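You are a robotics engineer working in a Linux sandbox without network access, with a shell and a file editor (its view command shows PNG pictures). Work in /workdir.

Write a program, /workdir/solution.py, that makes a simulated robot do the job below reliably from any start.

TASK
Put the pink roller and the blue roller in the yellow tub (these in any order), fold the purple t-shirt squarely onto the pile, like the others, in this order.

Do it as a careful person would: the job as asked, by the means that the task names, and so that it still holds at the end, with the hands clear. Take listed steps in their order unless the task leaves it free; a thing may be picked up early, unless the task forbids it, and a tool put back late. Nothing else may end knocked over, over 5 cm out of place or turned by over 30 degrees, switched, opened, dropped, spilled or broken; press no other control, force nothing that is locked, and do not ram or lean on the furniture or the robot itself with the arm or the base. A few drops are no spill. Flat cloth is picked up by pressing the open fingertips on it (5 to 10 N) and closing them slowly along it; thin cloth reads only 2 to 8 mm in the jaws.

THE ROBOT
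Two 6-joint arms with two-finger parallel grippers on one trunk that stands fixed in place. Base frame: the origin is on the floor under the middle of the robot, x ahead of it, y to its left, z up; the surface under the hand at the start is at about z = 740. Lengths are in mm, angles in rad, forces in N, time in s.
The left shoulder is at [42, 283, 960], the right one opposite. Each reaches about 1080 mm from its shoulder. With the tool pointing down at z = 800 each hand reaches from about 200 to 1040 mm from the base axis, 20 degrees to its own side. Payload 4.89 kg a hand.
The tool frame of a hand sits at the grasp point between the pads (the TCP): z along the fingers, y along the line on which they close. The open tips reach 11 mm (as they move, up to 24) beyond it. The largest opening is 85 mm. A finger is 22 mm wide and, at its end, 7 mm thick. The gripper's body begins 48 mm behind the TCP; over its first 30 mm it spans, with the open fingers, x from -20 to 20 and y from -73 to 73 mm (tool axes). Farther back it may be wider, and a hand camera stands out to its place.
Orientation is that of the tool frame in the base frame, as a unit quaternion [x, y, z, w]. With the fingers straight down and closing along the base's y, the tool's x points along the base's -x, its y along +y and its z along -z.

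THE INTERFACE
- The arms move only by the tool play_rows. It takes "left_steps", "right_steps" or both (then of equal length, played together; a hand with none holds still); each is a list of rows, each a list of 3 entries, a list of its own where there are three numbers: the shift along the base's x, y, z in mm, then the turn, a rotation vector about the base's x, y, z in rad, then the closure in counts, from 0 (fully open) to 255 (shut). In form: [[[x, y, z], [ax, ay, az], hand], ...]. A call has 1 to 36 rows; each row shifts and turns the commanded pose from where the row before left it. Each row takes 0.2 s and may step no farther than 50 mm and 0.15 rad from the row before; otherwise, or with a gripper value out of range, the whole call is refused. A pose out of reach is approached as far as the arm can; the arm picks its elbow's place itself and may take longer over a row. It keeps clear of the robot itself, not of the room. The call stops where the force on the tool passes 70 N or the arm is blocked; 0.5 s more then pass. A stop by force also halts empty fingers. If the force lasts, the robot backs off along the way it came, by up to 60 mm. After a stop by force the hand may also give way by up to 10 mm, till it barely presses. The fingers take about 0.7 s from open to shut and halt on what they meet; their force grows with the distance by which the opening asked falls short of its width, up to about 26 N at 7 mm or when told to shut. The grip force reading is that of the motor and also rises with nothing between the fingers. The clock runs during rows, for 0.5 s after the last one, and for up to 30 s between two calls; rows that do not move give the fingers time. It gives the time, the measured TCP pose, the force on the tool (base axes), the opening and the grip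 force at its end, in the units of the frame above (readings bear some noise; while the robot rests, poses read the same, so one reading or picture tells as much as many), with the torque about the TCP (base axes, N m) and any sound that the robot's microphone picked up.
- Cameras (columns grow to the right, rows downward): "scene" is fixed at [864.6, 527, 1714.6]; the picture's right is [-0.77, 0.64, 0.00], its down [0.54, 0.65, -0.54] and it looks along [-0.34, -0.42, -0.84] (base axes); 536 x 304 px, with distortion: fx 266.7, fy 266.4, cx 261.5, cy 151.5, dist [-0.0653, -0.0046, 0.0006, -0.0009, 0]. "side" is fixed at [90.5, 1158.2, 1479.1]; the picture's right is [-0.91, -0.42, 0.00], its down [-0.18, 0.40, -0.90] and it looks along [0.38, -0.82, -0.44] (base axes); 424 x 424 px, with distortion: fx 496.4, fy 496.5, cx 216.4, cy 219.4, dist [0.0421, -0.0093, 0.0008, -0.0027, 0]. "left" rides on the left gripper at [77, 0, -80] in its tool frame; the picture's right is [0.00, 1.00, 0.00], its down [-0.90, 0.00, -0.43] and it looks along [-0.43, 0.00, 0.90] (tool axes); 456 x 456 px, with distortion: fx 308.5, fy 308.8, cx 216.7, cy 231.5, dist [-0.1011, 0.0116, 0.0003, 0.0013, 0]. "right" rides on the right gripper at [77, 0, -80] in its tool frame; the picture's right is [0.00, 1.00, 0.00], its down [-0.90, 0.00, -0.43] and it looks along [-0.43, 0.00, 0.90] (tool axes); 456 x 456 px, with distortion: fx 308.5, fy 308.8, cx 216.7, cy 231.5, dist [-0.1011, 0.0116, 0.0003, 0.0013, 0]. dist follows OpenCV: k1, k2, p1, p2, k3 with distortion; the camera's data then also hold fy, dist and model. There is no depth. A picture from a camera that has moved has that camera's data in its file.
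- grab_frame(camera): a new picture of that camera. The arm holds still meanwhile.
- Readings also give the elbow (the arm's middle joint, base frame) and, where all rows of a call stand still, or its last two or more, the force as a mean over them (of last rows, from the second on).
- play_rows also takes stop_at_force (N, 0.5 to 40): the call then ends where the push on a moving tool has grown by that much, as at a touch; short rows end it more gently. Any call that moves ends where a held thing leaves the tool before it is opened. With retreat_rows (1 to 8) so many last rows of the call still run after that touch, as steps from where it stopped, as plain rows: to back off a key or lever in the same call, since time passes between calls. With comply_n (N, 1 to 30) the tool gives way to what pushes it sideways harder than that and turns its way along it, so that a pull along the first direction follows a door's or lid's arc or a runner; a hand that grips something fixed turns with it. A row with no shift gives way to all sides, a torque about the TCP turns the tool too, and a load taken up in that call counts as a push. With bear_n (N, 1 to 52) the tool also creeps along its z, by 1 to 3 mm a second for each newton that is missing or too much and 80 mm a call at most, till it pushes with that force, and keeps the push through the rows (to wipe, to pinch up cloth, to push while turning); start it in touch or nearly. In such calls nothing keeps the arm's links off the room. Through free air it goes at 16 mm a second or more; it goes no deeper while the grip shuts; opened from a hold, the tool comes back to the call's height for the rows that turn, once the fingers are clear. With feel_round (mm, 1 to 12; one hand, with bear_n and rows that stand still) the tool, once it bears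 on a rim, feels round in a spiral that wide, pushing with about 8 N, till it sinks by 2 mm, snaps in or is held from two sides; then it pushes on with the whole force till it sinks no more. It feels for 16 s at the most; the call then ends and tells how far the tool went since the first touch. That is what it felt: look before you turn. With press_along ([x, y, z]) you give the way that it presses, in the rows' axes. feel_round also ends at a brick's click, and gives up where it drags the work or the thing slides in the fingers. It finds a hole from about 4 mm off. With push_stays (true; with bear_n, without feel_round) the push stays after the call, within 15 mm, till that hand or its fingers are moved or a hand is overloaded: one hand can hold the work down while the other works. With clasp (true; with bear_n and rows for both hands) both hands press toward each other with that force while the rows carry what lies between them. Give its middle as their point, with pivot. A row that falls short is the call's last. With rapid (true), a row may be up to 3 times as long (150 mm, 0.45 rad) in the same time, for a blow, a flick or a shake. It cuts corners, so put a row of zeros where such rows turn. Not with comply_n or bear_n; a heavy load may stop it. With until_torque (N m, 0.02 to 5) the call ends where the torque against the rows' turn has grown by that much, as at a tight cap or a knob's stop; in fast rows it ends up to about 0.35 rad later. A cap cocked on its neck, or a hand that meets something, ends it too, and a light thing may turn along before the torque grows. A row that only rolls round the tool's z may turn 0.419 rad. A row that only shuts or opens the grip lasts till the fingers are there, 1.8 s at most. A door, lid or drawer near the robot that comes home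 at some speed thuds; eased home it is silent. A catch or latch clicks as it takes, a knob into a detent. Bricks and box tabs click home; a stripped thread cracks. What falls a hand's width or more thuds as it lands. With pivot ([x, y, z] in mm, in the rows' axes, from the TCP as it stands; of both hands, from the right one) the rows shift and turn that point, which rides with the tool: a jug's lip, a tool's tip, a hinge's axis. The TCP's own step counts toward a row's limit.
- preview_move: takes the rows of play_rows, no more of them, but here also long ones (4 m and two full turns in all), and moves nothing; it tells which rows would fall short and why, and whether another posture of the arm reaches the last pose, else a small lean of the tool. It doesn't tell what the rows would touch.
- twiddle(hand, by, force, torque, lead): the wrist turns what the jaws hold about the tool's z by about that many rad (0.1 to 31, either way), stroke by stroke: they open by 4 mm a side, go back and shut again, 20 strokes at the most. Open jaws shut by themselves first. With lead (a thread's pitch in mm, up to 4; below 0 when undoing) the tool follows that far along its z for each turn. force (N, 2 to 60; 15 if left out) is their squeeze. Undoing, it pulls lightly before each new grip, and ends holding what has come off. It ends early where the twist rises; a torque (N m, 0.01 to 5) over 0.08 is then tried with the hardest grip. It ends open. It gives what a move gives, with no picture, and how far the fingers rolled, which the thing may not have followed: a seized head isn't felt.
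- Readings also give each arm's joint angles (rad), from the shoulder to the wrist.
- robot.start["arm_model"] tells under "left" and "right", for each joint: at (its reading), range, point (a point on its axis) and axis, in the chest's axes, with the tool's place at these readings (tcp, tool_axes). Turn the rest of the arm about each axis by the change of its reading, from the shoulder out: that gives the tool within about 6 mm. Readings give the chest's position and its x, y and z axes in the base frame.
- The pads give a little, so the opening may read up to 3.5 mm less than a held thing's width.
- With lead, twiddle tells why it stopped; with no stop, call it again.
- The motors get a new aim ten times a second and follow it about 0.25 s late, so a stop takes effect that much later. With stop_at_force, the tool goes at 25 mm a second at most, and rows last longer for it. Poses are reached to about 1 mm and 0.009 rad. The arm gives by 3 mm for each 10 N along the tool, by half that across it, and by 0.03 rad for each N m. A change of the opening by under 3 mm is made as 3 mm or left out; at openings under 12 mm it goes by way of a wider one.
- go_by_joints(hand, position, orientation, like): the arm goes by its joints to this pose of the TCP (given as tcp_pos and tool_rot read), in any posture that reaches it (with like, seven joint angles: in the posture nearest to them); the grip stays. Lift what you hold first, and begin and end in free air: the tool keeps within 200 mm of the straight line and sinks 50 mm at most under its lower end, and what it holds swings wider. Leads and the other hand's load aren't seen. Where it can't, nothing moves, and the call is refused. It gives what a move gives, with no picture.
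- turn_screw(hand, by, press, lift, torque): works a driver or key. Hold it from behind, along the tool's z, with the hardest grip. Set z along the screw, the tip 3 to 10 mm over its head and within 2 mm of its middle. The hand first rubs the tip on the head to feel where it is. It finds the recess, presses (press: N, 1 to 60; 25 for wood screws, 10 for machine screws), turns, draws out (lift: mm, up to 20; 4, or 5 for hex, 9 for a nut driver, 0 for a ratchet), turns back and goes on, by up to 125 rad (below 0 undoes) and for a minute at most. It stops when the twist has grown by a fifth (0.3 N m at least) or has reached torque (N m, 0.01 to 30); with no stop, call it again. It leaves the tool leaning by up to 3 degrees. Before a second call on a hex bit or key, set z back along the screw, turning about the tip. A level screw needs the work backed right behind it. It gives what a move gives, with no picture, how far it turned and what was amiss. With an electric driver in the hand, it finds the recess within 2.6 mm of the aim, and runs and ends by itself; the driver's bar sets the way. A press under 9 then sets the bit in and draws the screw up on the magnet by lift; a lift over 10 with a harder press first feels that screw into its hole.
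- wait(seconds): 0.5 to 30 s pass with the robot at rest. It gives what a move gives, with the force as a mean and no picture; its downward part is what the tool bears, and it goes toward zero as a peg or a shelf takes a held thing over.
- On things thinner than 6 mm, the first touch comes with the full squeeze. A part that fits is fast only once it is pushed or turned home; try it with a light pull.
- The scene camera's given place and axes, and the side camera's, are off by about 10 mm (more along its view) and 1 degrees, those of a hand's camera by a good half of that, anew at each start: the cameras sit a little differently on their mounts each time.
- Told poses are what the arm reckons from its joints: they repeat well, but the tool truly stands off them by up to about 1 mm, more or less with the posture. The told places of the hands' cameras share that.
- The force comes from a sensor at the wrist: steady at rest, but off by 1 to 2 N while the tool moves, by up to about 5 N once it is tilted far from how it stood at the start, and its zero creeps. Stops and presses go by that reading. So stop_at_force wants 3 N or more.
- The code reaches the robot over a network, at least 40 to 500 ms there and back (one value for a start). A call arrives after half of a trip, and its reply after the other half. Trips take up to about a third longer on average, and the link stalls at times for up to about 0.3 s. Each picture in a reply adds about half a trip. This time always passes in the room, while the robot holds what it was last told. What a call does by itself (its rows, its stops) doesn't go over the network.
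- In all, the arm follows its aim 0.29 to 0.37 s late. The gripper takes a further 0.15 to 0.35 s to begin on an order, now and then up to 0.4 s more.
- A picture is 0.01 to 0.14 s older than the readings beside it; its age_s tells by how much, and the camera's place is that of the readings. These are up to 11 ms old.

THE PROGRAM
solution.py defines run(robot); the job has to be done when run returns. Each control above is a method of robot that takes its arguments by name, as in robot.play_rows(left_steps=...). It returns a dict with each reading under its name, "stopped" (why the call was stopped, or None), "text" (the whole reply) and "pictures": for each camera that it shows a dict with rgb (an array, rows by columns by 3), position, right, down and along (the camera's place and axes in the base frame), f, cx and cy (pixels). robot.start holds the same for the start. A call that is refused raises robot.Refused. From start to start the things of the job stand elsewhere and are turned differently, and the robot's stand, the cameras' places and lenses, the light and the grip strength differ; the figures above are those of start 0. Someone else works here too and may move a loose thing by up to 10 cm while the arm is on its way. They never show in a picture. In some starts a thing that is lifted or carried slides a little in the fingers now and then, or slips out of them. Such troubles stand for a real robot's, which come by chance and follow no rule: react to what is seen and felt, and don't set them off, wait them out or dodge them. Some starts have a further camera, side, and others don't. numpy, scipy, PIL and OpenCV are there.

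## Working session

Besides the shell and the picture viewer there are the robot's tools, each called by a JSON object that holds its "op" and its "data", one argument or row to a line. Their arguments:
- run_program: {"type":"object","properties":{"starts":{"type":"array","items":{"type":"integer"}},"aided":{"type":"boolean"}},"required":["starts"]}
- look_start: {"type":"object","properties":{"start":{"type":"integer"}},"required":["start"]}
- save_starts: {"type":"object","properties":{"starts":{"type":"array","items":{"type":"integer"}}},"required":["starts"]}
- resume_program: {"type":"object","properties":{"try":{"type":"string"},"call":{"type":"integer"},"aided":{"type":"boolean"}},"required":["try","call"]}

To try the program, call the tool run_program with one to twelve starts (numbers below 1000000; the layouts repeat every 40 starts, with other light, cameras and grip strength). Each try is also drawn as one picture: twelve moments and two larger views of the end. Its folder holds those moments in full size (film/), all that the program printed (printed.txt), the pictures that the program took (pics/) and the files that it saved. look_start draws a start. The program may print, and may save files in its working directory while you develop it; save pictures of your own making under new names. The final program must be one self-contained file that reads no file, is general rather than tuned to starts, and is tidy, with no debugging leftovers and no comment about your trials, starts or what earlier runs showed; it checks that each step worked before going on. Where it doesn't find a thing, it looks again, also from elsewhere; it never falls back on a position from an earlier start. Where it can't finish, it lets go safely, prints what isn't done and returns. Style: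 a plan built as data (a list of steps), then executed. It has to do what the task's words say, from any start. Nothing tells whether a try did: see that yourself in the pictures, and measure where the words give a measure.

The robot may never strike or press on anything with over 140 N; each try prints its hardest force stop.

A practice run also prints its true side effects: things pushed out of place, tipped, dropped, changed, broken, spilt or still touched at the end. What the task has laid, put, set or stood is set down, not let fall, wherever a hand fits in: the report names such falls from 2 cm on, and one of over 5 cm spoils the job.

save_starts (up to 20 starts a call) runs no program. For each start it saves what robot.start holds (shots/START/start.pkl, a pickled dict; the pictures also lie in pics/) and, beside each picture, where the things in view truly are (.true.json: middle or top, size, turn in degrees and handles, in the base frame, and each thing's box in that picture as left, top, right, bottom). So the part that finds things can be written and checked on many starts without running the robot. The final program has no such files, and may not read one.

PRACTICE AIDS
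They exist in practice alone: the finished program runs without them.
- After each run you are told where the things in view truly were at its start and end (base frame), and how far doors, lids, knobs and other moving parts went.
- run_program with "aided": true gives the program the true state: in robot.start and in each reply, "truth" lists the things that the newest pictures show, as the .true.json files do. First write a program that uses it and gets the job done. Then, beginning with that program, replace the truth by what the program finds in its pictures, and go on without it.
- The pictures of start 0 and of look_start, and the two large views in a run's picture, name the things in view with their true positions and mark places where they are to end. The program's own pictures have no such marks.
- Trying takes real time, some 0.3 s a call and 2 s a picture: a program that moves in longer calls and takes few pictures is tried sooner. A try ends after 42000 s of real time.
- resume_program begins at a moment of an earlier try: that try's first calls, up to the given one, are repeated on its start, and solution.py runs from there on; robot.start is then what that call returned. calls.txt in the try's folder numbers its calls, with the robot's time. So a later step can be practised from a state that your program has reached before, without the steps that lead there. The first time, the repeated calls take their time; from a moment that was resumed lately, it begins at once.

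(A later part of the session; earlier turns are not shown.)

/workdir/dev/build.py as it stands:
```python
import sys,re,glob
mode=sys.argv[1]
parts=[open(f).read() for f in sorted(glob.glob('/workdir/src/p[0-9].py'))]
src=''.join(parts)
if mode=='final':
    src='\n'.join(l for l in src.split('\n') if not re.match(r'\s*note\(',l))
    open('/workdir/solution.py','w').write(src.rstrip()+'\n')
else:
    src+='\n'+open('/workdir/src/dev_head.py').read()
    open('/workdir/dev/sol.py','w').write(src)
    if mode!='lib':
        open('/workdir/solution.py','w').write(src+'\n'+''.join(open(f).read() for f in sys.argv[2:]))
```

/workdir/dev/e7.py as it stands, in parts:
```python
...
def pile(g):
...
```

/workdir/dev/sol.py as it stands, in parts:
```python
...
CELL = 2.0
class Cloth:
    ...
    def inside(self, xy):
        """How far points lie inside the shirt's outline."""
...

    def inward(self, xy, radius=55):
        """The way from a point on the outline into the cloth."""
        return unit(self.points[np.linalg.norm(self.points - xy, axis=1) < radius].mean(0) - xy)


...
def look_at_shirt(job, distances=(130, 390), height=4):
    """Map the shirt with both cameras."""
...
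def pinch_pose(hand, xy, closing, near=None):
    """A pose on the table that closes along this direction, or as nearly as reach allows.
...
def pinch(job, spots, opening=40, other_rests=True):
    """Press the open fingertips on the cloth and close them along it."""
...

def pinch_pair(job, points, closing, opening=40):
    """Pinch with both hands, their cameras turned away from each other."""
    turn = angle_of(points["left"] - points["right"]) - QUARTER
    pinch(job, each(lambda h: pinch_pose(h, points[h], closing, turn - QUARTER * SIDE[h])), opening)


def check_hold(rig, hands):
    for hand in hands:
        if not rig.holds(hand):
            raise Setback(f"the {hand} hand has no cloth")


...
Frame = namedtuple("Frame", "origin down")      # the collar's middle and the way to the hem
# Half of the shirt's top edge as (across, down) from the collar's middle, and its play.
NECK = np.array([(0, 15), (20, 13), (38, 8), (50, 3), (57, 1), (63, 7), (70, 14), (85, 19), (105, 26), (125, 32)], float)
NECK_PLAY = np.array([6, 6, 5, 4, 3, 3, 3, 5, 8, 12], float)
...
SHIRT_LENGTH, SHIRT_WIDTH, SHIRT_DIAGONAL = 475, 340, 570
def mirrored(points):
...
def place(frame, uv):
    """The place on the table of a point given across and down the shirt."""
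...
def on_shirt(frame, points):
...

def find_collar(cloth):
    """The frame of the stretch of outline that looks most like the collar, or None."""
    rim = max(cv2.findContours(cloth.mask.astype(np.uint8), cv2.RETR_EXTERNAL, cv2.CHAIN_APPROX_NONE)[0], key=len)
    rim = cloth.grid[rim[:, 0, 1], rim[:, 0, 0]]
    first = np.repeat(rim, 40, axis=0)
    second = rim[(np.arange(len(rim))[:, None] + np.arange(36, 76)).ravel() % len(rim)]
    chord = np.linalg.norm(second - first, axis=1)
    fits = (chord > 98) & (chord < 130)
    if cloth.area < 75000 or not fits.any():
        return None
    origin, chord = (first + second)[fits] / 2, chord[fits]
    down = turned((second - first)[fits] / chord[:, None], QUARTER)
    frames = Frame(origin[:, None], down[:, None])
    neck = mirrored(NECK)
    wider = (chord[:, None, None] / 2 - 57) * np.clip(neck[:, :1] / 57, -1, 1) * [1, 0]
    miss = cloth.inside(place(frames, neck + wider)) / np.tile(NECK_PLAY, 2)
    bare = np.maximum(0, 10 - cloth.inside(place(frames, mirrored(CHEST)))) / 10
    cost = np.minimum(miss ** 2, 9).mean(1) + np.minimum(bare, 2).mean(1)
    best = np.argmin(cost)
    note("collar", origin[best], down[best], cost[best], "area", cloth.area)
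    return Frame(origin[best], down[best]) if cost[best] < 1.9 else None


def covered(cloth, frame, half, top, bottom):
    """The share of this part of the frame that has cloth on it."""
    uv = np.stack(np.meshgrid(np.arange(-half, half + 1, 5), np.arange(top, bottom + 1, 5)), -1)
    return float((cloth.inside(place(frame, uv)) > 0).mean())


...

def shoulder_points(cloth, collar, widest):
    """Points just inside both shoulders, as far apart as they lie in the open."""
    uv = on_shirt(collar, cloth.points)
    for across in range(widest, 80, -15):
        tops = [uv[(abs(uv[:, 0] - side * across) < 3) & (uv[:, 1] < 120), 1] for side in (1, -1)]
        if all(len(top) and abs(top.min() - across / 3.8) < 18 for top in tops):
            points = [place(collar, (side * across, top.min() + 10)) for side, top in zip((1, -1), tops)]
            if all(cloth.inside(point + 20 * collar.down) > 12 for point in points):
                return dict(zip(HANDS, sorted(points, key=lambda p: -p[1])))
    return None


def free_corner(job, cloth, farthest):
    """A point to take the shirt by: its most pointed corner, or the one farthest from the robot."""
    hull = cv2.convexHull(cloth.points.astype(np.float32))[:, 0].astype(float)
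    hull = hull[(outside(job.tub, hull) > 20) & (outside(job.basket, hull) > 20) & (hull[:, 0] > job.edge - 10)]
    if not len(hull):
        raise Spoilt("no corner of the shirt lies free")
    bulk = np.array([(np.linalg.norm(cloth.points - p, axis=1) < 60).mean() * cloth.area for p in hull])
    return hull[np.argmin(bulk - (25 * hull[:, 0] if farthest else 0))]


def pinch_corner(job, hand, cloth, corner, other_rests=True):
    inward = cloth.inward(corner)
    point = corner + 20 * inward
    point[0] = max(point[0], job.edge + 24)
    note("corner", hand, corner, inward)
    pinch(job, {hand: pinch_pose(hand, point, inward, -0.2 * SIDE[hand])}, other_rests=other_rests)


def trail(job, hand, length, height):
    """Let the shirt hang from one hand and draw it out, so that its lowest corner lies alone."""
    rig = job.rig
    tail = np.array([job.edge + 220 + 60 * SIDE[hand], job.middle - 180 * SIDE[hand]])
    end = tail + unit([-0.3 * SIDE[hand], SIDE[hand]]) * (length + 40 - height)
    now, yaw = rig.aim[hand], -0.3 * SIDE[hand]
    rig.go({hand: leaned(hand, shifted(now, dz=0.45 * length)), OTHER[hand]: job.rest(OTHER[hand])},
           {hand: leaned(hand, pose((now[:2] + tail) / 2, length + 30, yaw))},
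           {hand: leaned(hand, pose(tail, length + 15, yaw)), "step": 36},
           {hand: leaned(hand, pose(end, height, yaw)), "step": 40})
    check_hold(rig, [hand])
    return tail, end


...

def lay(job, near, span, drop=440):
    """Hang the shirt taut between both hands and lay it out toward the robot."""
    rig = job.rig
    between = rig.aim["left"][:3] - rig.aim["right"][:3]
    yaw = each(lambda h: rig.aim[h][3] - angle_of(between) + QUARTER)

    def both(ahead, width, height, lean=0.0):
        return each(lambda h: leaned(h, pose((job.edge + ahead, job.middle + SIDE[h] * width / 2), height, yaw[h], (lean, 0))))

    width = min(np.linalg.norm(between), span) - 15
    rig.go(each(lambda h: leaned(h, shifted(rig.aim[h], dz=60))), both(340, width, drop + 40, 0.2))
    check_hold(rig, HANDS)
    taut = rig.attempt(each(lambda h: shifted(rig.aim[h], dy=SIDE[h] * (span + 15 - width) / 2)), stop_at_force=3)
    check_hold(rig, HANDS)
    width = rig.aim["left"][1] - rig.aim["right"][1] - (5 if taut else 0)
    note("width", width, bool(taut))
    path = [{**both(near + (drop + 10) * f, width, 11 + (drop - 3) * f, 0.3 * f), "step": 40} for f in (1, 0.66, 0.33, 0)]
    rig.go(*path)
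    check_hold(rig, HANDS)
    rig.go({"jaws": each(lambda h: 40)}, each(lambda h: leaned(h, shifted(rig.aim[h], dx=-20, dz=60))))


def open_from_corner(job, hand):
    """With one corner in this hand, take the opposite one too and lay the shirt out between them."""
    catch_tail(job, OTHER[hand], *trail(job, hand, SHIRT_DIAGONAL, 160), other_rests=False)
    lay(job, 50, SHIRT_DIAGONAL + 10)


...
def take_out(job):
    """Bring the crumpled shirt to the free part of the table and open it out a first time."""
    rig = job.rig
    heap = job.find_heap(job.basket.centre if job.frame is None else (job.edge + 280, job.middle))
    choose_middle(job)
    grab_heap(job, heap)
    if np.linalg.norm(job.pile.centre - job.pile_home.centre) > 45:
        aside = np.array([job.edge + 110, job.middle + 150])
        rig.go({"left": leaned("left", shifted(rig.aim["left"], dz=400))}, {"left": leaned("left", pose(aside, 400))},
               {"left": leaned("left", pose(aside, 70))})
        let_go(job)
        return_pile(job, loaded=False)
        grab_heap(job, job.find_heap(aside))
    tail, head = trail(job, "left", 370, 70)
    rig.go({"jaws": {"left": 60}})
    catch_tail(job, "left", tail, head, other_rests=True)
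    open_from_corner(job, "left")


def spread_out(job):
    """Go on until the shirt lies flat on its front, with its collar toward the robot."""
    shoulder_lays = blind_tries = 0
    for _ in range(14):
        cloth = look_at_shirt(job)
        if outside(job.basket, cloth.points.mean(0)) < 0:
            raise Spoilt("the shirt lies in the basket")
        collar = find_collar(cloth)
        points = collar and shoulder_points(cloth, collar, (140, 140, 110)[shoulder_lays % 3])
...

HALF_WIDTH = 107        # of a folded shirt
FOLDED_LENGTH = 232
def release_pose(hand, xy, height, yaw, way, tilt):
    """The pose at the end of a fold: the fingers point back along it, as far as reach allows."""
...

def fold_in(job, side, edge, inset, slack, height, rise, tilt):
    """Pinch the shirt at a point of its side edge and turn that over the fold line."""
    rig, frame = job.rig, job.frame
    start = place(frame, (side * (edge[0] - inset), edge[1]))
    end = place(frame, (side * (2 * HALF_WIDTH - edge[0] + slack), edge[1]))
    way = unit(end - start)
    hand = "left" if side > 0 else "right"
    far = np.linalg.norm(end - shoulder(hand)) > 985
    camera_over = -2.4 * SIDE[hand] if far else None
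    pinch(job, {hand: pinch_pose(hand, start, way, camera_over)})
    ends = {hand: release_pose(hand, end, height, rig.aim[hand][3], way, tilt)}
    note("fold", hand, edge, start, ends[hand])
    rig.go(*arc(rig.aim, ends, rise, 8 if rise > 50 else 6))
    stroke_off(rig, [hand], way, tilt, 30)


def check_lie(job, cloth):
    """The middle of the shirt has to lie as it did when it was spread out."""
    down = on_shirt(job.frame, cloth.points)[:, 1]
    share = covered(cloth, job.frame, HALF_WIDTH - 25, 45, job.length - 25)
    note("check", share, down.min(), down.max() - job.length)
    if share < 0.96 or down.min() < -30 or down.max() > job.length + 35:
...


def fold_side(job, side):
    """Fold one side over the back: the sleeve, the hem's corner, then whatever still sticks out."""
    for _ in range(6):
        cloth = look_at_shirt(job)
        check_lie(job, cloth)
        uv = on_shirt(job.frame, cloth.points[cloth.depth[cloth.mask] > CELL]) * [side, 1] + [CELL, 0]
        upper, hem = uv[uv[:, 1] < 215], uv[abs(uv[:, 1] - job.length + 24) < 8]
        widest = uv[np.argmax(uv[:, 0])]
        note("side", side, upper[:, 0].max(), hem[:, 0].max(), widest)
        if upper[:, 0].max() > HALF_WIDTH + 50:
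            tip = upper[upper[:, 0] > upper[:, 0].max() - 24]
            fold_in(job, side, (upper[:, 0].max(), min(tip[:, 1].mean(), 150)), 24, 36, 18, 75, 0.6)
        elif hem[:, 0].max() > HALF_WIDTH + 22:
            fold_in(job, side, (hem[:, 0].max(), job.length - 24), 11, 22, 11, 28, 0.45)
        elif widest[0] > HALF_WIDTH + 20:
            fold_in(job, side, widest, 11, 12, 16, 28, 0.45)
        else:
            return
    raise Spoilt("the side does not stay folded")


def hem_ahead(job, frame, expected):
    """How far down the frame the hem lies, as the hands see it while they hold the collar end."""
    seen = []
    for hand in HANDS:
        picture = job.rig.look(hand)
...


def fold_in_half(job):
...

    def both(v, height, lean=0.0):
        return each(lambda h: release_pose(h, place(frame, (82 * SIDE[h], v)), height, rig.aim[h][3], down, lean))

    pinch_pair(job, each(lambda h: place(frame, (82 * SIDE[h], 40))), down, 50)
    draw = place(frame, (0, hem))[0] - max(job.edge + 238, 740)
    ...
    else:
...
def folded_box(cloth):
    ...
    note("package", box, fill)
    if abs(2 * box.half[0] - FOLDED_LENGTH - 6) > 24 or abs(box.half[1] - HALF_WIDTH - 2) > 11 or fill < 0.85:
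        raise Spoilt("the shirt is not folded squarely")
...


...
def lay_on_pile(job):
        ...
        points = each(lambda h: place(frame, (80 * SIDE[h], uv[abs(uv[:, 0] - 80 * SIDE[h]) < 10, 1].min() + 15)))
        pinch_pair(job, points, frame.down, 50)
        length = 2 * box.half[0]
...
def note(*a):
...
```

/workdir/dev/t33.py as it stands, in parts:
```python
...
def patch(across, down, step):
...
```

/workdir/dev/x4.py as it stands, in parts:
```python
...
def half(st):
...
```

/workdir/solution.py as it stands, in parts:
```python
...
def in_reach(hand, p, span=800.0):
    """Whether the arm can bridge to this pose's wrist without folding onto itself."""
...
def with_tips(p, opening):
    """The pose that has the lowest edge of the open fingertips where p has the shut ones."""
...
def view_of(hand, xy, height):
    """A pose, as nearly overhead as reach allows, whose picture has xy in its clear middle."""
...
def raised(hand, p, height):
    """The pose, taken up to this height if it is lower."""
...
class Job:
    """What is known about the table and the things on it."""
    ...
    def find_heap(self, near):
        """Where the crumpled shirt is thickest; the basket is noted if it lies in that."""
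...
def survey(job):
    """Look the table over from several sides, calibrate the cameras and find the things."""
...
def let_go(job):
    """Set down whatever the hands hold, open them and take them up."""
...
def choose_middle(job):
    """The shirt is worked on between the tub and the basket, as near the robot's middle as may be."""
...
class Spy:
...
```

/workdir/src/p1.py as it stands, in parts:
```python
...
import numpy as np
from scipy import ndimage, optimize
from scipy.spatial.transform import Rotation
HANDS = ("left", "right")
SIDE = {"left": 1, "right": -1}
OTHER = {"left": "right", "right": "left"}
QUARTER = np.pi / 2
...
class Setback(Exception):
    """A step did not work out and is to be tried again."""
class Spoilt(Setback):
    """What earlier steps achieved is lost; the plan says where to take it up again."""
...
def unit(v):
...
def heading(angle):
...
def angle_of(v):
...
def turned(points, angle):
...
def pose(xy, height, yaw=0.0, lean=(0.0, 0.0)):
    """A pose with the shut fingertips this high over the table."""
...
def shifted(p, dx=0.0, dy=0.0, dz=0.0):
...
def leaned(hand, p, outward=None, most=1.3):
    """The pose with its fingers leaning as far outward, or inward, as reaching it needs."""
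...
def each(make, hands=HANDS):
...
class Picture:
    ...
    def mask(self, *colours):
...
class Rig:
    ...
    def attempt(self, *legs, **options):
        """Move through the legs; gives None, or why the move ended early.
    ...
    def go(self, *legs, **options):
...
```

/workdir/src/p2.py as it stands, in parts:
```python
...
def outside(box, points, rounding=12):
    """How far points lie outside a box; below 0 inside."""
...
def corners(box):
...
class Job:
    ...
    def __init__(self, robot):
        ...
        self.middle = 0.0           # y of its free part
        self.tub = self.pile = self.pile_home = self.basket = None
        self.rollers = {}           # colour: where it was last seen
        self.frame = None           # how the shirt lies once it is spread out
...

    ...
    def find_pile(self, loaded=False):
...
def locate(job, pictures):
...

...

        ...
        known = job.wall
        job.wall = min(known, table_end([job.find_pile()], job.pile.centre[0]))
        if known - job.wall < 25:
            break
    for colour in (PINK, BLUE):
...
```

```bash
cd /workdir && cat > dev/ed.py <<'E'
def sub(f,a,b,cnt=1):
    s=open(f).read(); assert s.count(a)>=1,(f,a); open(f,'w').write(s.replace(a,b,cnt))
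def between(f,a,b,new):
    s=open(f).read(); i=s.index(a); j=s.index(b,i) if b else len(s); open(f,'w').write(s[:i]+new+s[j:])
p1,p2,p3,p4=[f'/workdir/src/p{i}.py' for i in (1,2,3,4)]
E
python3 - <<'E'
exec(open('/workdir/dev/ed.py').read())
sub(p3,'''    def inward(self, xy, radius=55):''','''    def rim(self):
        """The points of the outline, in their order."""
        cells = max(cv2.findContours(self.mask.astype(np.uint8), cv2.RETR_EXTERNAL, cv2.CHAIN_APPROX_NONE)[0], key=len)
        return self.grid[cells[:, 0, 1], cells[:, 0, 0]]

    def bulk(self, points, radius=55):
        """The share of cloth in the disc round each point; it is small at a pointed corner."""
        counts = spatial.cKDTree(self.points).query_ball_point(points, radius, return_length=True)
        return counts * CELL ** 2 / (np.pi * radius ** 2)

    def inward(self, xy, radius=55):''')
sub(p1,"from scipy import ndimage, optimize","from scipy import ndimage, optimize, spatial")
between(p3,"def pinch_pair(","def check_hold",'''def pinch_pair(job, points, closings, opening=40):
    """Pinch with both hands, their cameras turned away from each other."""
    turn = angle_of(turned(points["left"] - points["right"], -QUARTER))
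    pinch(job, each(lambda h: pinch_pose(h, points[h], closings[h], turn - QUARTER * SIDE[h])), opening)


''')
between(p3,"def find_collar(","    first = np.repeat",'''def patch(half, top, bottom, step):
    """The middles of the squares that tile this part of a frame."""
    return np.stack(np.meshgrid(np.arange(step / 2 - half, half, step), np.arange(top + step / 2, bottom, step)), -1).reshape(-1, 2)


def fit_shirt(cloth):
    """The frame in which the cloth looks most like the open shirt, and the share of its body that is amiss."""
    step = 10
    uv = patch(300, -55, SHIRT_LENGTH, step)
    body = (abs(uv[:, 0]) < SHIRT_WIDTH / 2) & (uv[:, 1] > np.interp(abs(uv[:, 0]), *NECK.T))
    sleeves = (abs(uv[:, 0]) > 120) & (uv[:, 1] < 240)

    def frame_of(x):
        return Frame(x[:2] - SHIRT_LENGTH / 2 * heading(x[2] / 200), heading(x[2] / 200))

    def flaw(x):
        cover = np.clip(0.5 + cloth.inside(place(frame_of(x), uv)) / step, 0, 1)
        return ((1 - cover[body]).sum() + cloth.area / step ** 2 - cover[body | sleeves].sum()) / body.sum()

    guesses = sorted((np.r_[cloth.points.mean(0), 200 * a] for a in np.arange(-np.pi, np.pi, 0.26)), key=flaw)
    fits = [optimize.minimize(flaw, x, method="Nelder-Mead", options={"initial_simplex": x + 25 * np.eye(4, 3), "xatol": 0.5})
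            for x in guesses[:4]]
    best = min(fits, key=lambda fit: fit.fun)
    note("fit", frame_of(best.x), best.fun, "area", cloth.area, "motif", cloth.motif.sum() * CELL ** 2)
    return frame_of(best.x), best.fun


def find_collar(cloth):
    """The frame of the stretch of outline that looks most like the collar, or None."""
    rim = cloth.rim()
''')
sub(p3,"    neck = mirrored(NECK)\n","    neck = mirrored(NECK[:-1])\n")
sub(p3,"(105, 26), (125, 32)], float)","(105, 26), (125, 32),\n                 (170, 46)], float)")
between(p3,"def covered(","def free_corner",'''def shoulder_points(cloth, collar, widest):
    """Points just inside both shoulders, as far apart as they lie in the open, or None.

    They are given for the hands that would lay the shirt on its front if it lay so now.
    """
    uv = on_shirt(collar, cloth.points)
    for across in range(widest, 80, -15):
        tops = each(lambda h: uv[(abs(uv[:, 0] - SIDE[h] * across) < 3) & (uv[:, 1] < 120), 1])
        if all(len(top) and abs(top.min() - across / 3.8) < 20 for top in tops.values()):
            points = each(lambda h: place(collar, (SIDE[h] * across, tops[h].min() + 10)))
            if all(cloth.inside(point + 20 * collar.down) > 12 for point in points.values()):
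                return points
    return None


def lies_free(job, points):
    return (outside(job.tub, points) > 25) & (outside(job.basket, points) > 20) & (points[:, 0] > job.edge - 10)


def free_edge(job, cloth):
    """The two corners between which the outline looks most like the hem, or None."""
    rim = cloth.rim()[::2]
    bulk = cloth.bulk(rim)
    tips = np.flatnonzero((bulk == ndimage.minimum_filter1d(bulk, 15, mode="wrap")) & (bulk < 0.4) & lies_free(job, rim))
    edges = []
    for ends in map(list, itertools.combinations(tips, 2)):
        length = np.linalg.norm(np.subtract(*rim[ends]))
        if 220 < length < 410 and rim[ends, 0].max() > job.edge + 150:
            bent = abs(cloth.inside(np.linspace(*rim[ends], 20))).mean()
            edges.append((bent / 5 + 12 * bulk[ends].sum() + abs(length - SHIRT_WIDTH) / 80, ends))
    note("edge ends", min(edges)[0] if edges else None, rim[min(edges)[1]] if edges else None)
    return rim[min(edges)[1]] if edges and min(edges)[0] < 11 else None


''')
between(p3,"def free_corner(","def trail",'''def free_corner(job, cloth, farthest):
    """A point to take the shirt by: its most pointed corner, or the one farthest from the robot."""
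    hull = cv2.convexHull(cloth.points.astype(np.float32))[:, 0].astype(float)
    hull = hull[lies_free(job, hull)]
    if not len(hull):
        raise Spoilt("no corner of the shirt lies free")
    return hull[np.argmin(cloth.bulk(hull) - (hull[:, 0] / 450 if farthest else 0))]


def within(job, cloth, corner, inset=20):
    """The point at which to pinch a corner."""
    point = corner + inset * cloth.inward(corner)
    return np.array([max(point[0], job.edge + 24), point[1]])


def pinch_corner(job, hand, cloth, corner, other_rests=True):
    note("corner", hand, corner)
    spot = pinch_pose(hand, within(job, cloth, corner), cloth.inward(corner), -0.2 * SIDE[hand])
    pinch(job, {hand: spot}, other_rests=other_rests)


''')
between(p3,"def lay(","def open_from_corner",'''def lay(job, span, near=50, drop=440, turn=0.0):
    """Hang the shirt taut between both hands and lay it out toward the robot, or, if turned, toward the left."""
    rig = job.rig
    between = rig.aim["left"][:3] - rig.aim["right"][:3]
    twist = turn - angle_of(turned(between[:2], -QUARTER))
    yaw = each(lambda h: rig.aim[h][3] + (0.6 * twist if turn else twist))
    across = heading(QUARTER + turn)
    if turn:
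        end, back = np.array([job.edge + 270, job.middle + 150]), np.array([0, -1.0])
    else:
        clear_of_tub = corners(job.tub)[:, 1].max() + 50 + span / 2
        end, back = np.array([job.edge + near, max(job.middle, clear_of_tub)]), np.array([1.0, 0])

    def both(distance, width, height, lean=0.0):
        return each(lambda h: leaned(h, pose(end + distance * back + SIDE[h] * across * width / 2, height, yaw[h],
                                             (0 if turn else lean, 0))))

    width = min(np.linalg.norm(between), span) - 15
    rig.go(each(lambda h: leaned(h, shifted(rig.aim[h], dz=60))), both(280, width, drop + 40, 0.2))
    check_hold(rig, HANDS)
    taut = rig.attempt(each(lambda h: shifted(rig.aim[h], *(SIDE[h] * across * (span + 15 - width) / 2))), stop_at_force=3)
    check_hold(rig, HANDS)
    width = (rig.aim["left"] - rig.aim["right"])[:2] @ across - (5 if taut else 0)
    note("width", width, bool(taut))
    rig.go(*[{**both((drop + 10) * f, width, 11 + (drop - 3) * f, 0.3 * f), "step": 40} for f in (1, 0.66, 0.33, 0)])
    check_hold(rig, HANDS)
    rig.go({"jaws": each(lambda h: 40)}, each(lambda h: leaned(h, shifted(rig.aim[h], *(-20 * back), 60))))


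def swapped(points):
    return each(lambda h: points[OTHER[h]])


def lay_by_shoulders(job, points, down, known):
    """Lay the shirt out by these points. If the arms would have to cross, turn it by a quarter first,
    provided it is known which side is up, and otherwise let it come to lie either way."""
    between = points["left"] - points["right"]
    turn = 0.0
    if unit(between)[1] < (-0.35 if known else 0):
        points, turn = swapped(points), np.copysign(QUARTER, between[0]) * known
    note("by shoulders", points, turn)
    pinch_pair(job, points, each(lambda h: down))
    lay(job, np.linalg.norm(between) + 25, np.interp(job.edge, [400, 550], [75, 40]), turn=turn)


def lay_by_edge(job, cloth, ends):
    ends = dict(zip(HANDS, sorted(ends, key=lambda end: -end[1])))
    pinch_pair(job, each(lambda h: within(job, cloth, ends[h], 16)), each(lambda h: cloth.inward(ends[h])))
    lay(job, 410, min(45, 490 - job.edge), 470)


''')
sub(p3,"lay(job, 50, SHIRT_DIAGONAL + 10)","lay(job, SHIRT_DIAGONAL + 10)")
sub(p3,"    if np.linalg.norm(job.pile.centre - job.pile_home.centre) > 45:","    if job.pile_home and np.linalg.norm(job.pile.centre - job.pile_home.centre) > 45:")
between(p3,"def spread_out(",None,'''def in_place(job, frame):
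    """Whether the shirt lies where both arms can fold it."""
    return (frame.down[0] > 0.985 and abs(place(frame, (0, SHIRT_LENGTH / 2))[1] - job.middle) < 35
            and job.edge - 28 < frame.origin[0] < min(job.edge + 60, 560))


def spread_out(job):
    """Go on until the shirt lies flat on its front, with its collar toward the robot."""
    shoulder_lays = edge_lays = fresh_starts = 0
    for _ in range(18):
        cloth = look_at_shirt(job)
        if outside(job.basket, cloth.points.mean(0)) < 0:
            raise Spoilt("the shirt lies in the basket")
        frame, flaw = fit_shirt(cloth)
        face_up = cloth.motif.sum() * CELL ** 2 > 500
        if flaw < 0.045 + 0.004 * shoulder_lays and not face_up and in_place(job, frame):
            job.frame = frame
            job.length = float(np.percentile(on_shirt(frame, cloth.points)[:, 1], 99.3)) + 3
            return
        lies_open = flaw < 0.125
        collar = frame if flaw < 0.06 else find_collar(cloth) or (frame if lies_open else None)
        points = collar and shoulder_points(cloth, collar, 110 if shoulder_lays % 2 and flaw > 0.06 else 140)
        ends = free_edge(job, cloth) if edge_lays < 2 else None
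        if points and shoulder_lays < 5:
            lay_by_shoulders(job, swapped(points) if face_up else points, collar.down, lies_open or face_up)
            shoulder_lays += 1
        elif ends is not None:
            lay_by_edge(job, cloth, ends)
            shoulder_lays, edge_lays = 0, edge_lays + 1
        else:
            corner = free_corner(job, cloth, (cloth.area > 78000) != (fresh_starts % 3 == 2))
            hand = "left" if corner[1] > (cloth.points[:, 1].min() + cloth.points[:, 1].max()) / 2 else "right"
            pinch_corner(job, hand, cloth, corner)
            open_from_corner(job, hand)
            shoulder_lays, edge_lays, fresh_starts = 0, 0, fresh_starts + 1
    raise Setback("the shirt does not come to lie flat")


''')
sub(p4,"HALF_WIDTH = 107        # of a folded shirt","HALF_WIDTH = 102        # of a folded shirt")
between(p4,"def fold_in(","    way = unit",'''def fold_in(job, side, source, target, height, rise, tilt):
    """Pinch the shirt at a point of its side and carry that over the fold line; both are given outward and down."""
    rig = job.rig
    start, end = place(job.frame, np.array([source, target]) * [side, 1])
''')
sub(p4,'note("fold", hand, edge, start, ends[hand])','note("fold", hand, source, target, ends[hand])')
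sub(p4,"    share = covered(cloth, job.frame, HALF_WIDTH - 25, 45, job.length - 25)\n","    share = (cloth.inside(place(job.frame, patch(HALF_WIDTH - 25, 45, job.length - 25, 5))) > 0).mean()\n")
between(p4,"def fold_side(","def hem_ahead",'''def fold_side(job, side):
    """Fold one side over the back: the sleeve, the hem's corner, then whatever still bulges."""
    bulges = 0
    for _ in range(7):
        cloth = look_at_shirt(job)
        check_lie(job, cloth)
        uv = on_shirt(job.frame, cloth.points[cloth.depth[cloth.mask] > CELL]) * [side, 1] + [CELL, 0]
        upper = uv[uv[:, 1] < 215]
        sleeve, corner, widest = upper[:, 0].max(), uv[np.argmax(uv.sum(1))], uv[np.argmax(uv[:, 0])]
        note("side", side, sleeve, corner, widest, [round(uv[abs(uv[:, 1] - v) < 15, 0].max()) for v in range(50, 451, 50) if (abs(uv[:, 1] - v) < 15).any()])
        if sleeve > HALF_WIDTH + 50:
            level = min(upper[upper[:, 0] > sleeve - 24, 1].mean(), 150)
            fold_in(job, side, (sleeve - 24, level), (2 * HALF_WIDTH - sleeve + 36, level), 18, 75, 0.6)
        elif corner[0] > HALF_WIDTH + 14:
            # The corner goes back down to the hem, so that the side's edge is drawn taut and follows.
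            fold_in(job, side, corner - [11, 20], (2 * HALF_WIDTH - SHIRT_WIDTH / 2 + 24, job.length - 14), 11, 30, 0.45)
        elif widest[0] > HALF_WIDTH + (13 if bulges < 2 else 20):
            fold_in(job, side, widest - [11, 0], (2 * HALF_WIDTH - widest[0] - 12, widest[1]), 14, 28, 0.45)
            bulges += 1
        else:
            return
    raise Spoilt("the side does not stay folded")


''')
sub(p4,"pinch_pair(job, each(lambda h: place(frame, (82 * SIDE[h], 40))), down, 50)","pinch_pair(job, each(lambda h: place(frame, (80 * SIDE[h], 40))), each(lambda h: down), 50)")
sub(p4,"release_pose(h, place(frame, (82 * SIDE[h], v))","release_pose(h, place(frame, (80 * SIDE[h], v))")
sub(p4,"pinch_pair(job, points, frame.down, 50)","pinch_pair(job, points, each(lambda h: frame.down), 50)")
sub(p4,"abs(box.half[1] - HALF_WIDTH - 2) > 11","abs(box.half[1] - HALF_WIDTH - 5) > 12")
sub(p4,'''        job.find_pile()
        slide = next(''','''        job.find_pile()
        job.pile_home = job.pile_home or job.pile
        slide = next(''')
sub(p2,"        self.tub = self.pile = self.pile_home = self.basket = None\n","        self.tub = self.pile = self.basket = None\n        self.pile_home = None       # where the pile stood before it was slid\n")
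E
cat dev/x4.py; cat dev/mock.py | head -60
```

```text
def fake(job,frame,poly):
    c=Cloth.__new__(Cloth); low=(job.edge-60,job.middle-640); high=(job.edge+700,job.middle+560)
    c.low=np.array(low,float); c.grid=np.stack(np.meshgrid(*[np.arange(a,b,CELL) for a,b in zip(low,high)],indexing='ij'),-1)
    m=np.zeros(c.grid.shape[:2],np.uint8)
    cv2.fillPoly(m,[np.round((place(frame,np.array(poly,float))-c.low)/CELL)[:,::-1].astype(np.int32)],1)
    c.mask=m>0; c.known=np.ones_like(c.mask); c.motif=np.zeros_like(c.mask); c.points=c.grid[c.mask]; c.area=len(c.points)*4
    c.depth=CELL*(ndimage.distance_transform_edt(c.mask)-ndimage.distance_transform_edt(~c.mask)); return c
def half(st):
    top=[tuple(p) for p in NECK[:-1]]
    if st==0: return top+[(170,45),(275,100),(235,190),(170,165),(170,475)]
    if st==1: return top+[(108,28),(110,215),(170,440),(170,475)]
    return top+[(108,28),(108,475)]
def shape(r,l): return [(-u,v) for u,v in half(r)][::-1]+half(l)
def run(robot):
    import traceback
    global look_at_shirt,on_pile,hem_ahead,check_hold
    robot=Spy(robot); job=Job(robot); rig=job.rig
    def tr():
        for t in robot.truth or []:
            if 'folded' in t['name']: note('   T',t['name'][7:11],t['centre'][:2],t['yaw'])
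    def step(f,*a):
        note('STEP',f.__name__,a)
        try: f(job,*a)
        except Setback as e: note('SETBACK',f.__name__,e); rig.attempt({"jaws":each(lambda h:45)}); let_go(job)
        except Exception: note('CRASH',traceback.format_exc())
    step(survey); step(put_roller,PINK); step(put_roller,BLUE)
    job.find_heap(job.basket.centre); choose_middle(job)
    near=float(np.interp(job.edge,[450,550],[62,40]))
    f0=Frame(np.array([job.edge+near-40,job.middle]),np.array([1.,0]))
    hem=min(f0.origin[0]+475,max(job.edge+238,740)) if f0.origin[0]+475-max(job.edge+238,740)>60 else f0.origin[0]+475
    box=[(-108,-232),(108,-232),(108,0),(-108,0)]; fb=Frame(np.array([hem,job.middle]),np.array([1.,0]))
    fr=Frame(f0.origin+[100,40],heading(.25))
    seq=[(fr,shape(0,0)),(f0,shape(0,0)),(f0,shape(0,0)),(f0,shape(1,0)),(f0,shape(2,0)),(f0,shape(2,0)),(f0,shape(2,1)),(f0,shape(2,2)),(f0,shape(2,2)),(fb,box),(fb,box)]
    real=look_at_shirt
    def look(job,distances=(130,390),height=4):
        try: real(job,distances,height)
        except Spoilt: pass
        return fake(job,*(seq.pop(0) if len(seq)>1 else seq[0]))
    look_at_shirt=look
    check_hold=lambda rig,hands:None
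    hem_ahead=lambda job,frame,e:e
    n=[0]
    def onp(job):
        n[0]+=1
        return None if n[0]==1 else fake(job,Frame(job.pile.centre+turned((119,2),job.pile.yaw),heading(job.pile.yaw)),box)
    on_pile=onp
    step(spread_out); job.frame,job.length=f0,475
    del seq[:len(seq)-9]; step(fold_side,-1)
    del seq[:len(seq)-6]; step(fold_side,1)
    del seq[:len(seq)-3]; step(fold_in_half)
    del seq[:len(seq)-1]; step(fetch_pile); tr(); step(lay_on_pile); step(return_pile,False); tr(); step(check_all)
# kinematic stand-in for the robot, to catch slips of the pen; shows stored pictures
import sys,os; os.environ['NOTE']='1'; sys.path[:0]=['/workdir','/workdir/dev']
import solution as S, numpy as np, pickle, glob
from cam import load,rays
import cv2
from scipy.spatial.transform import Rotation as R
class Mock:
    class Refused(Exception): pass
    def __init__(s,d):
        s.start=pickle.load(open('/workdir/shots/3/start.pkl','rb')); s.st={k:v for k,v in s.start.items() if k!='pictures'}
        s.P={h:[load(f[:-4]) for f in sorted(glob.glob(f'{d}/pics/*{h}.png'))] for h in S.HANDS}
    def play_rows(s,left_steps=None,right_steps=None,**kw):
        for h,rows in (('left',left_steps),('right',right_steps)):
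            for d,a,g in rows or []:
                assert len(rows)<=36 and np.linalg.norm(d)<=50 and np.linalg.norm(a)<=.15,(d,a)
                s.st[h+'_tcp_pos']=np.array(s.st[h+'_tcp_pos'])+d; s.st[h+'_tool_rot']=(R.from_rotvec(a)*R.from_quat(s.st[h+'_tool_rot'])).as_quat()
                s.st[h+'_opening']=85*(1-g/255) if g<255 else (33 if 766<s.st[h+'_tcp_pos'][2]<769 else 3)
                s.st[h+'_ft_force']=[0,0,max(0,(766-s.st[h+'_tcp_pos'][2])/.3)]
            if rows: s.st['t']+=len(rows)*.2/(2 if left_steps and right_steps else 1)
        return dict(s.st,text='')
    def grab_frame(s,camera):
        from cam import proj
        c=dict(s.P[camera][0]); Rt=R.from_quat(s.st[camera+'_tool_rot'])
        c.update(position=s.st[camera+'_tcp_pos']+Rt.apply([77,0,-80]),right=Rt.apply([0,1,0]),down=Rt.apply([-.9025,0,-.4307]),along=Rt.apply([-.4307,0,.9025]))
        px=np.stack(np.meshgrid(np.arange(456),np.arange(456)),-1).reshape(-1,2); r=rays(c,px); W=c['position']+r*((750-c['position'][2])/np.minimum(r[:,2:],-.05))
        im=np.zeros((456,456,3),'u1')
        for p in [s.P[h][k] for k in (1,4,2) for h in S.HANDS]:
            q=proj(p,W).reshape(456,456,2).astype('f4'); ok=(q[...,0]>0)&(q[...,0]<455)&(q[...,1]>0)&(q[...,1]<285)
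            im[ok]=cv2.remap(p['rgb'],q[...,0],q[...,1],1)[ok]
        c['rgb']=im
        return dict(s.st,pictures={camera:c})
S.run(Mock(sys.argv[1]))
```

```bash
cd /workdir && python3 - <<'E'
exec(open('/workdir/dev/ed.py').read())
sub(p3,"np.array([job.edge + 270, job.middle + 150]), np.array([0, -1.0])","np.array([job.edge + min(270, 750 - job.edge), job.middle + 160]), np.array([0, -1.0])")
sub(p3,"np.array([job.edge + min(270, 750 - job.edge), job.middle + 160])","np.array([min(job.edge + 270, 750), job.middle + 160])")
between(p3,"    def both(distance, width, height, lean=0.0):","    width = min(",'''    def both(distance, width, height, lean=0.0):
        for short in range(0, 300, 10):
            middle = end + (distance - short) * back
            poses = each(lambda h: leaned(h, pose(middle + SIDE[h] * across * width / 2, height, yaw[h], (lean * back[0], 0))))
            if all(in_reach(h, poses[h]) for h in HANDS):
                break
        return poses

''')
sub(p3,"both(280, width, drop + 40, 0.2))","both(200 if turn else 280, width, drop + 40, 0.2))")
sub(p3,'''provided it is known which side is up, and otherwise let it come to lie either way."""''','''provided it is known which side is up, and otherwise let it come to lie either way.
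    Tells whether it was turned."""''')
sub(p3,"[75, 40]), turn=turn)\n","[75, 40]), turn=turn)\n    return bool(turn)\n")
sub(p3,"    shoulder_lays = edge_lays = fresh_starts = 0\n","    shoulder_lays = edge_lays = fresh_starts = 0\n    sideways = False\n")
sub(p3,"            lay_by_shoulders(job, swapped(points) if face_up else points, collar.down, lies_open or face_up)\n            shoulder_lays += 1\n",
"            sideways = lay_by_shoulders(job, swapped(points) if face_up else points, collar.down, lies_open or face_up or sideways)\n            shoulder_lays = 0 if sideways else shoulder_lays + 1\n")
sub(p3,"            shoulder_lays, edge_lays = 0, edge_lays + 1\n","            sideways, shoulder_lays, edge_lays = False, 0, edge_lays + 1\n")
sub(p3,"            shoulder_lays, edge_lays, fresh_starts = 0, 0, fresh_starts + 1\n","            sideways, shoulder_lays, edge_lays, fresh_starts = False, 0, 0, fresh_starts + 1\n")
E
cat > dev/x5.py <<'E'
def run(robot):
    import traceback
    global pinch,check_hold
    robot=Spy(robot); job=Job(robot); rig=job.rig
    def step(f,*a):
        note('STEP',f.__name__,a)
        try: views(); f(job,*a)
        except Setback as e: note('SETBACK',f.__name__,e); rig.attempt({"jaws":each(lambda h:45)}); let_go(job)
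        except Exception: note('CRASH',traceback.format_exc())
    def views(): rig.go(each(lambda h: raised(h, rig.aim[h], 110)),{**each(lambda h: view_of(h,(job.edge+390,job.middle+140*SIDE[h]),460)),'jaws':each(lambda h:85)})
    survey(job); job.find_heap(job.basket.centre); choose_middle(job)
    check_hold=lambda rig,hands:None
    def fake(job,spots,opening=40,other_rests=True):
        if any(s is None for s in spots.values()): raise Spoilt('none')
        note('spots',spots)
        rig.go({**each(lambda h: raised(h, spots[h], 110), spots), "jaws": each(lambda h: opening, spots)},each(lambda h: with_tips(shifted(spots[h], dz=8), opening), spots))
    pinch=fake
    def shoulders(job,x,y,a,up):
        f=Frame(np.array([x,job.middle+y],float),heading(a)); pts=each(lambda h:place(f,(140*SIDE[h],47)))
        lay_by_shoulders(job,swapped(pts) if up else pts,f.down,True)
    def edge(job,a,b):
        ends=[np.array([job.edge,job.middle])+p for p in (a,b)]; ends=dict(zip(HANDS,sorted(ends,key=lambda e:-e[1]))); c=np.array([job.edge+100,job.middle])
        pinch_pair(job,ends,each(lambda h:unit(c-ends[h]))); lay(job,410,min(45,490-job.edge),470)
    e=job.edge; xc=min(e+270,750)
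    step(shoulders,e+10,0,.05,True); step(shoulders,xc,205,-QUARTER+.25,True)
    step(shoulders,e+10,0,-.05,True); step(shoulders,xc,205,-QUARTER-.25,False)
    step(shoulders,min(e+510,975),0,np.pi+.05,False)
    step(edge,(40,290),(280,60)); step(edge,(400,160),(400,-160)); step(edge,(40,-210),(280,-100))
E
python3 dev/build.py dev dev/x5.py && python3 -c "import ast;ast.parse(open('solution.py').read())" && timeout 500 python3 dev/mock.py runs/021_start83 2>&1 | grep -v "^#" | tail -40 | cut -c1-200
```

```text
calibrated [0.0103 0.0374 -0.0256 0.0289 -0.0154 -0.0146] 1869
calibrated [-0.0282 0.00773 0.0147 0.00725 0.0322 0.00327] 1106
pile ([677 -489] -0.00854 [114 103])
edge 294 wall -657 tub ([419 -441] 0.899 [79 59]) rollers {3:[458 -119] 4:[538 -255]} shirt ([661 408] -1.07 [125 92])
basket ([687 412] 0.178 [130 120]) heap [666 428]
middle 0 -43 55
STEP shoulders (304 0 0.05 True)
by shoulders {left:[344 142] right:[358 -137]} 1.57
spots {left:[344 142 740 -1.52 0 0] right:[358 -137 740 1.62 0 0]}
width 320 False
STEP shoulders (564 205 -1.32 True)
by shoulders {left:[440 125] right:[711 194]} 0
spots {left:[440 125 740 0.25 0 0] right:[711 194 740 3.39 0 0]}
width 320 False
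STEP shoulders (304 0 -0.05 True)
by shoulders {left:[358 137] right:[344 -142]} -1.57
spots {left:[358 137 740 -1.62 0 0] right:[344 -142 740 1.52 0 0]}
width 320 False
STEP shoulders (564 205 -1.82 False)
by shoulders {left:[688 125] right:[417 194]} 0
spots {left:[688 125 740 -3.09 0 0] right:[417 194 740 -0.25 0 0]}
width 320 False
STEP shoulders (804 0 3.19 False)
by shoulders {left:[750 137] right:[764 -142]} 1.57
spots {left:[750 137 740 -1.52 0 0] right:[764 -142 740 1.62 0 0]}
width 320 False
STEP edge ((40 290) (280 60))
spots {left:[334 290 740 0.204 -0.049 -0.0101] right:[574 60 740 1.89 0 0]}
width 425 False
STEP edge ((400 160) (400 -160))
spots {left:[694 160 740 -1.08 0 0] right:[694 -160 740 1.08 0 0]}
width 425 False
STEP edge ((40 -210) (280 -100))
spots {left:[574 -100 740 -2.08 0 0] right:[334 -210 740 -0.278 0 0]}
width 425 False
```

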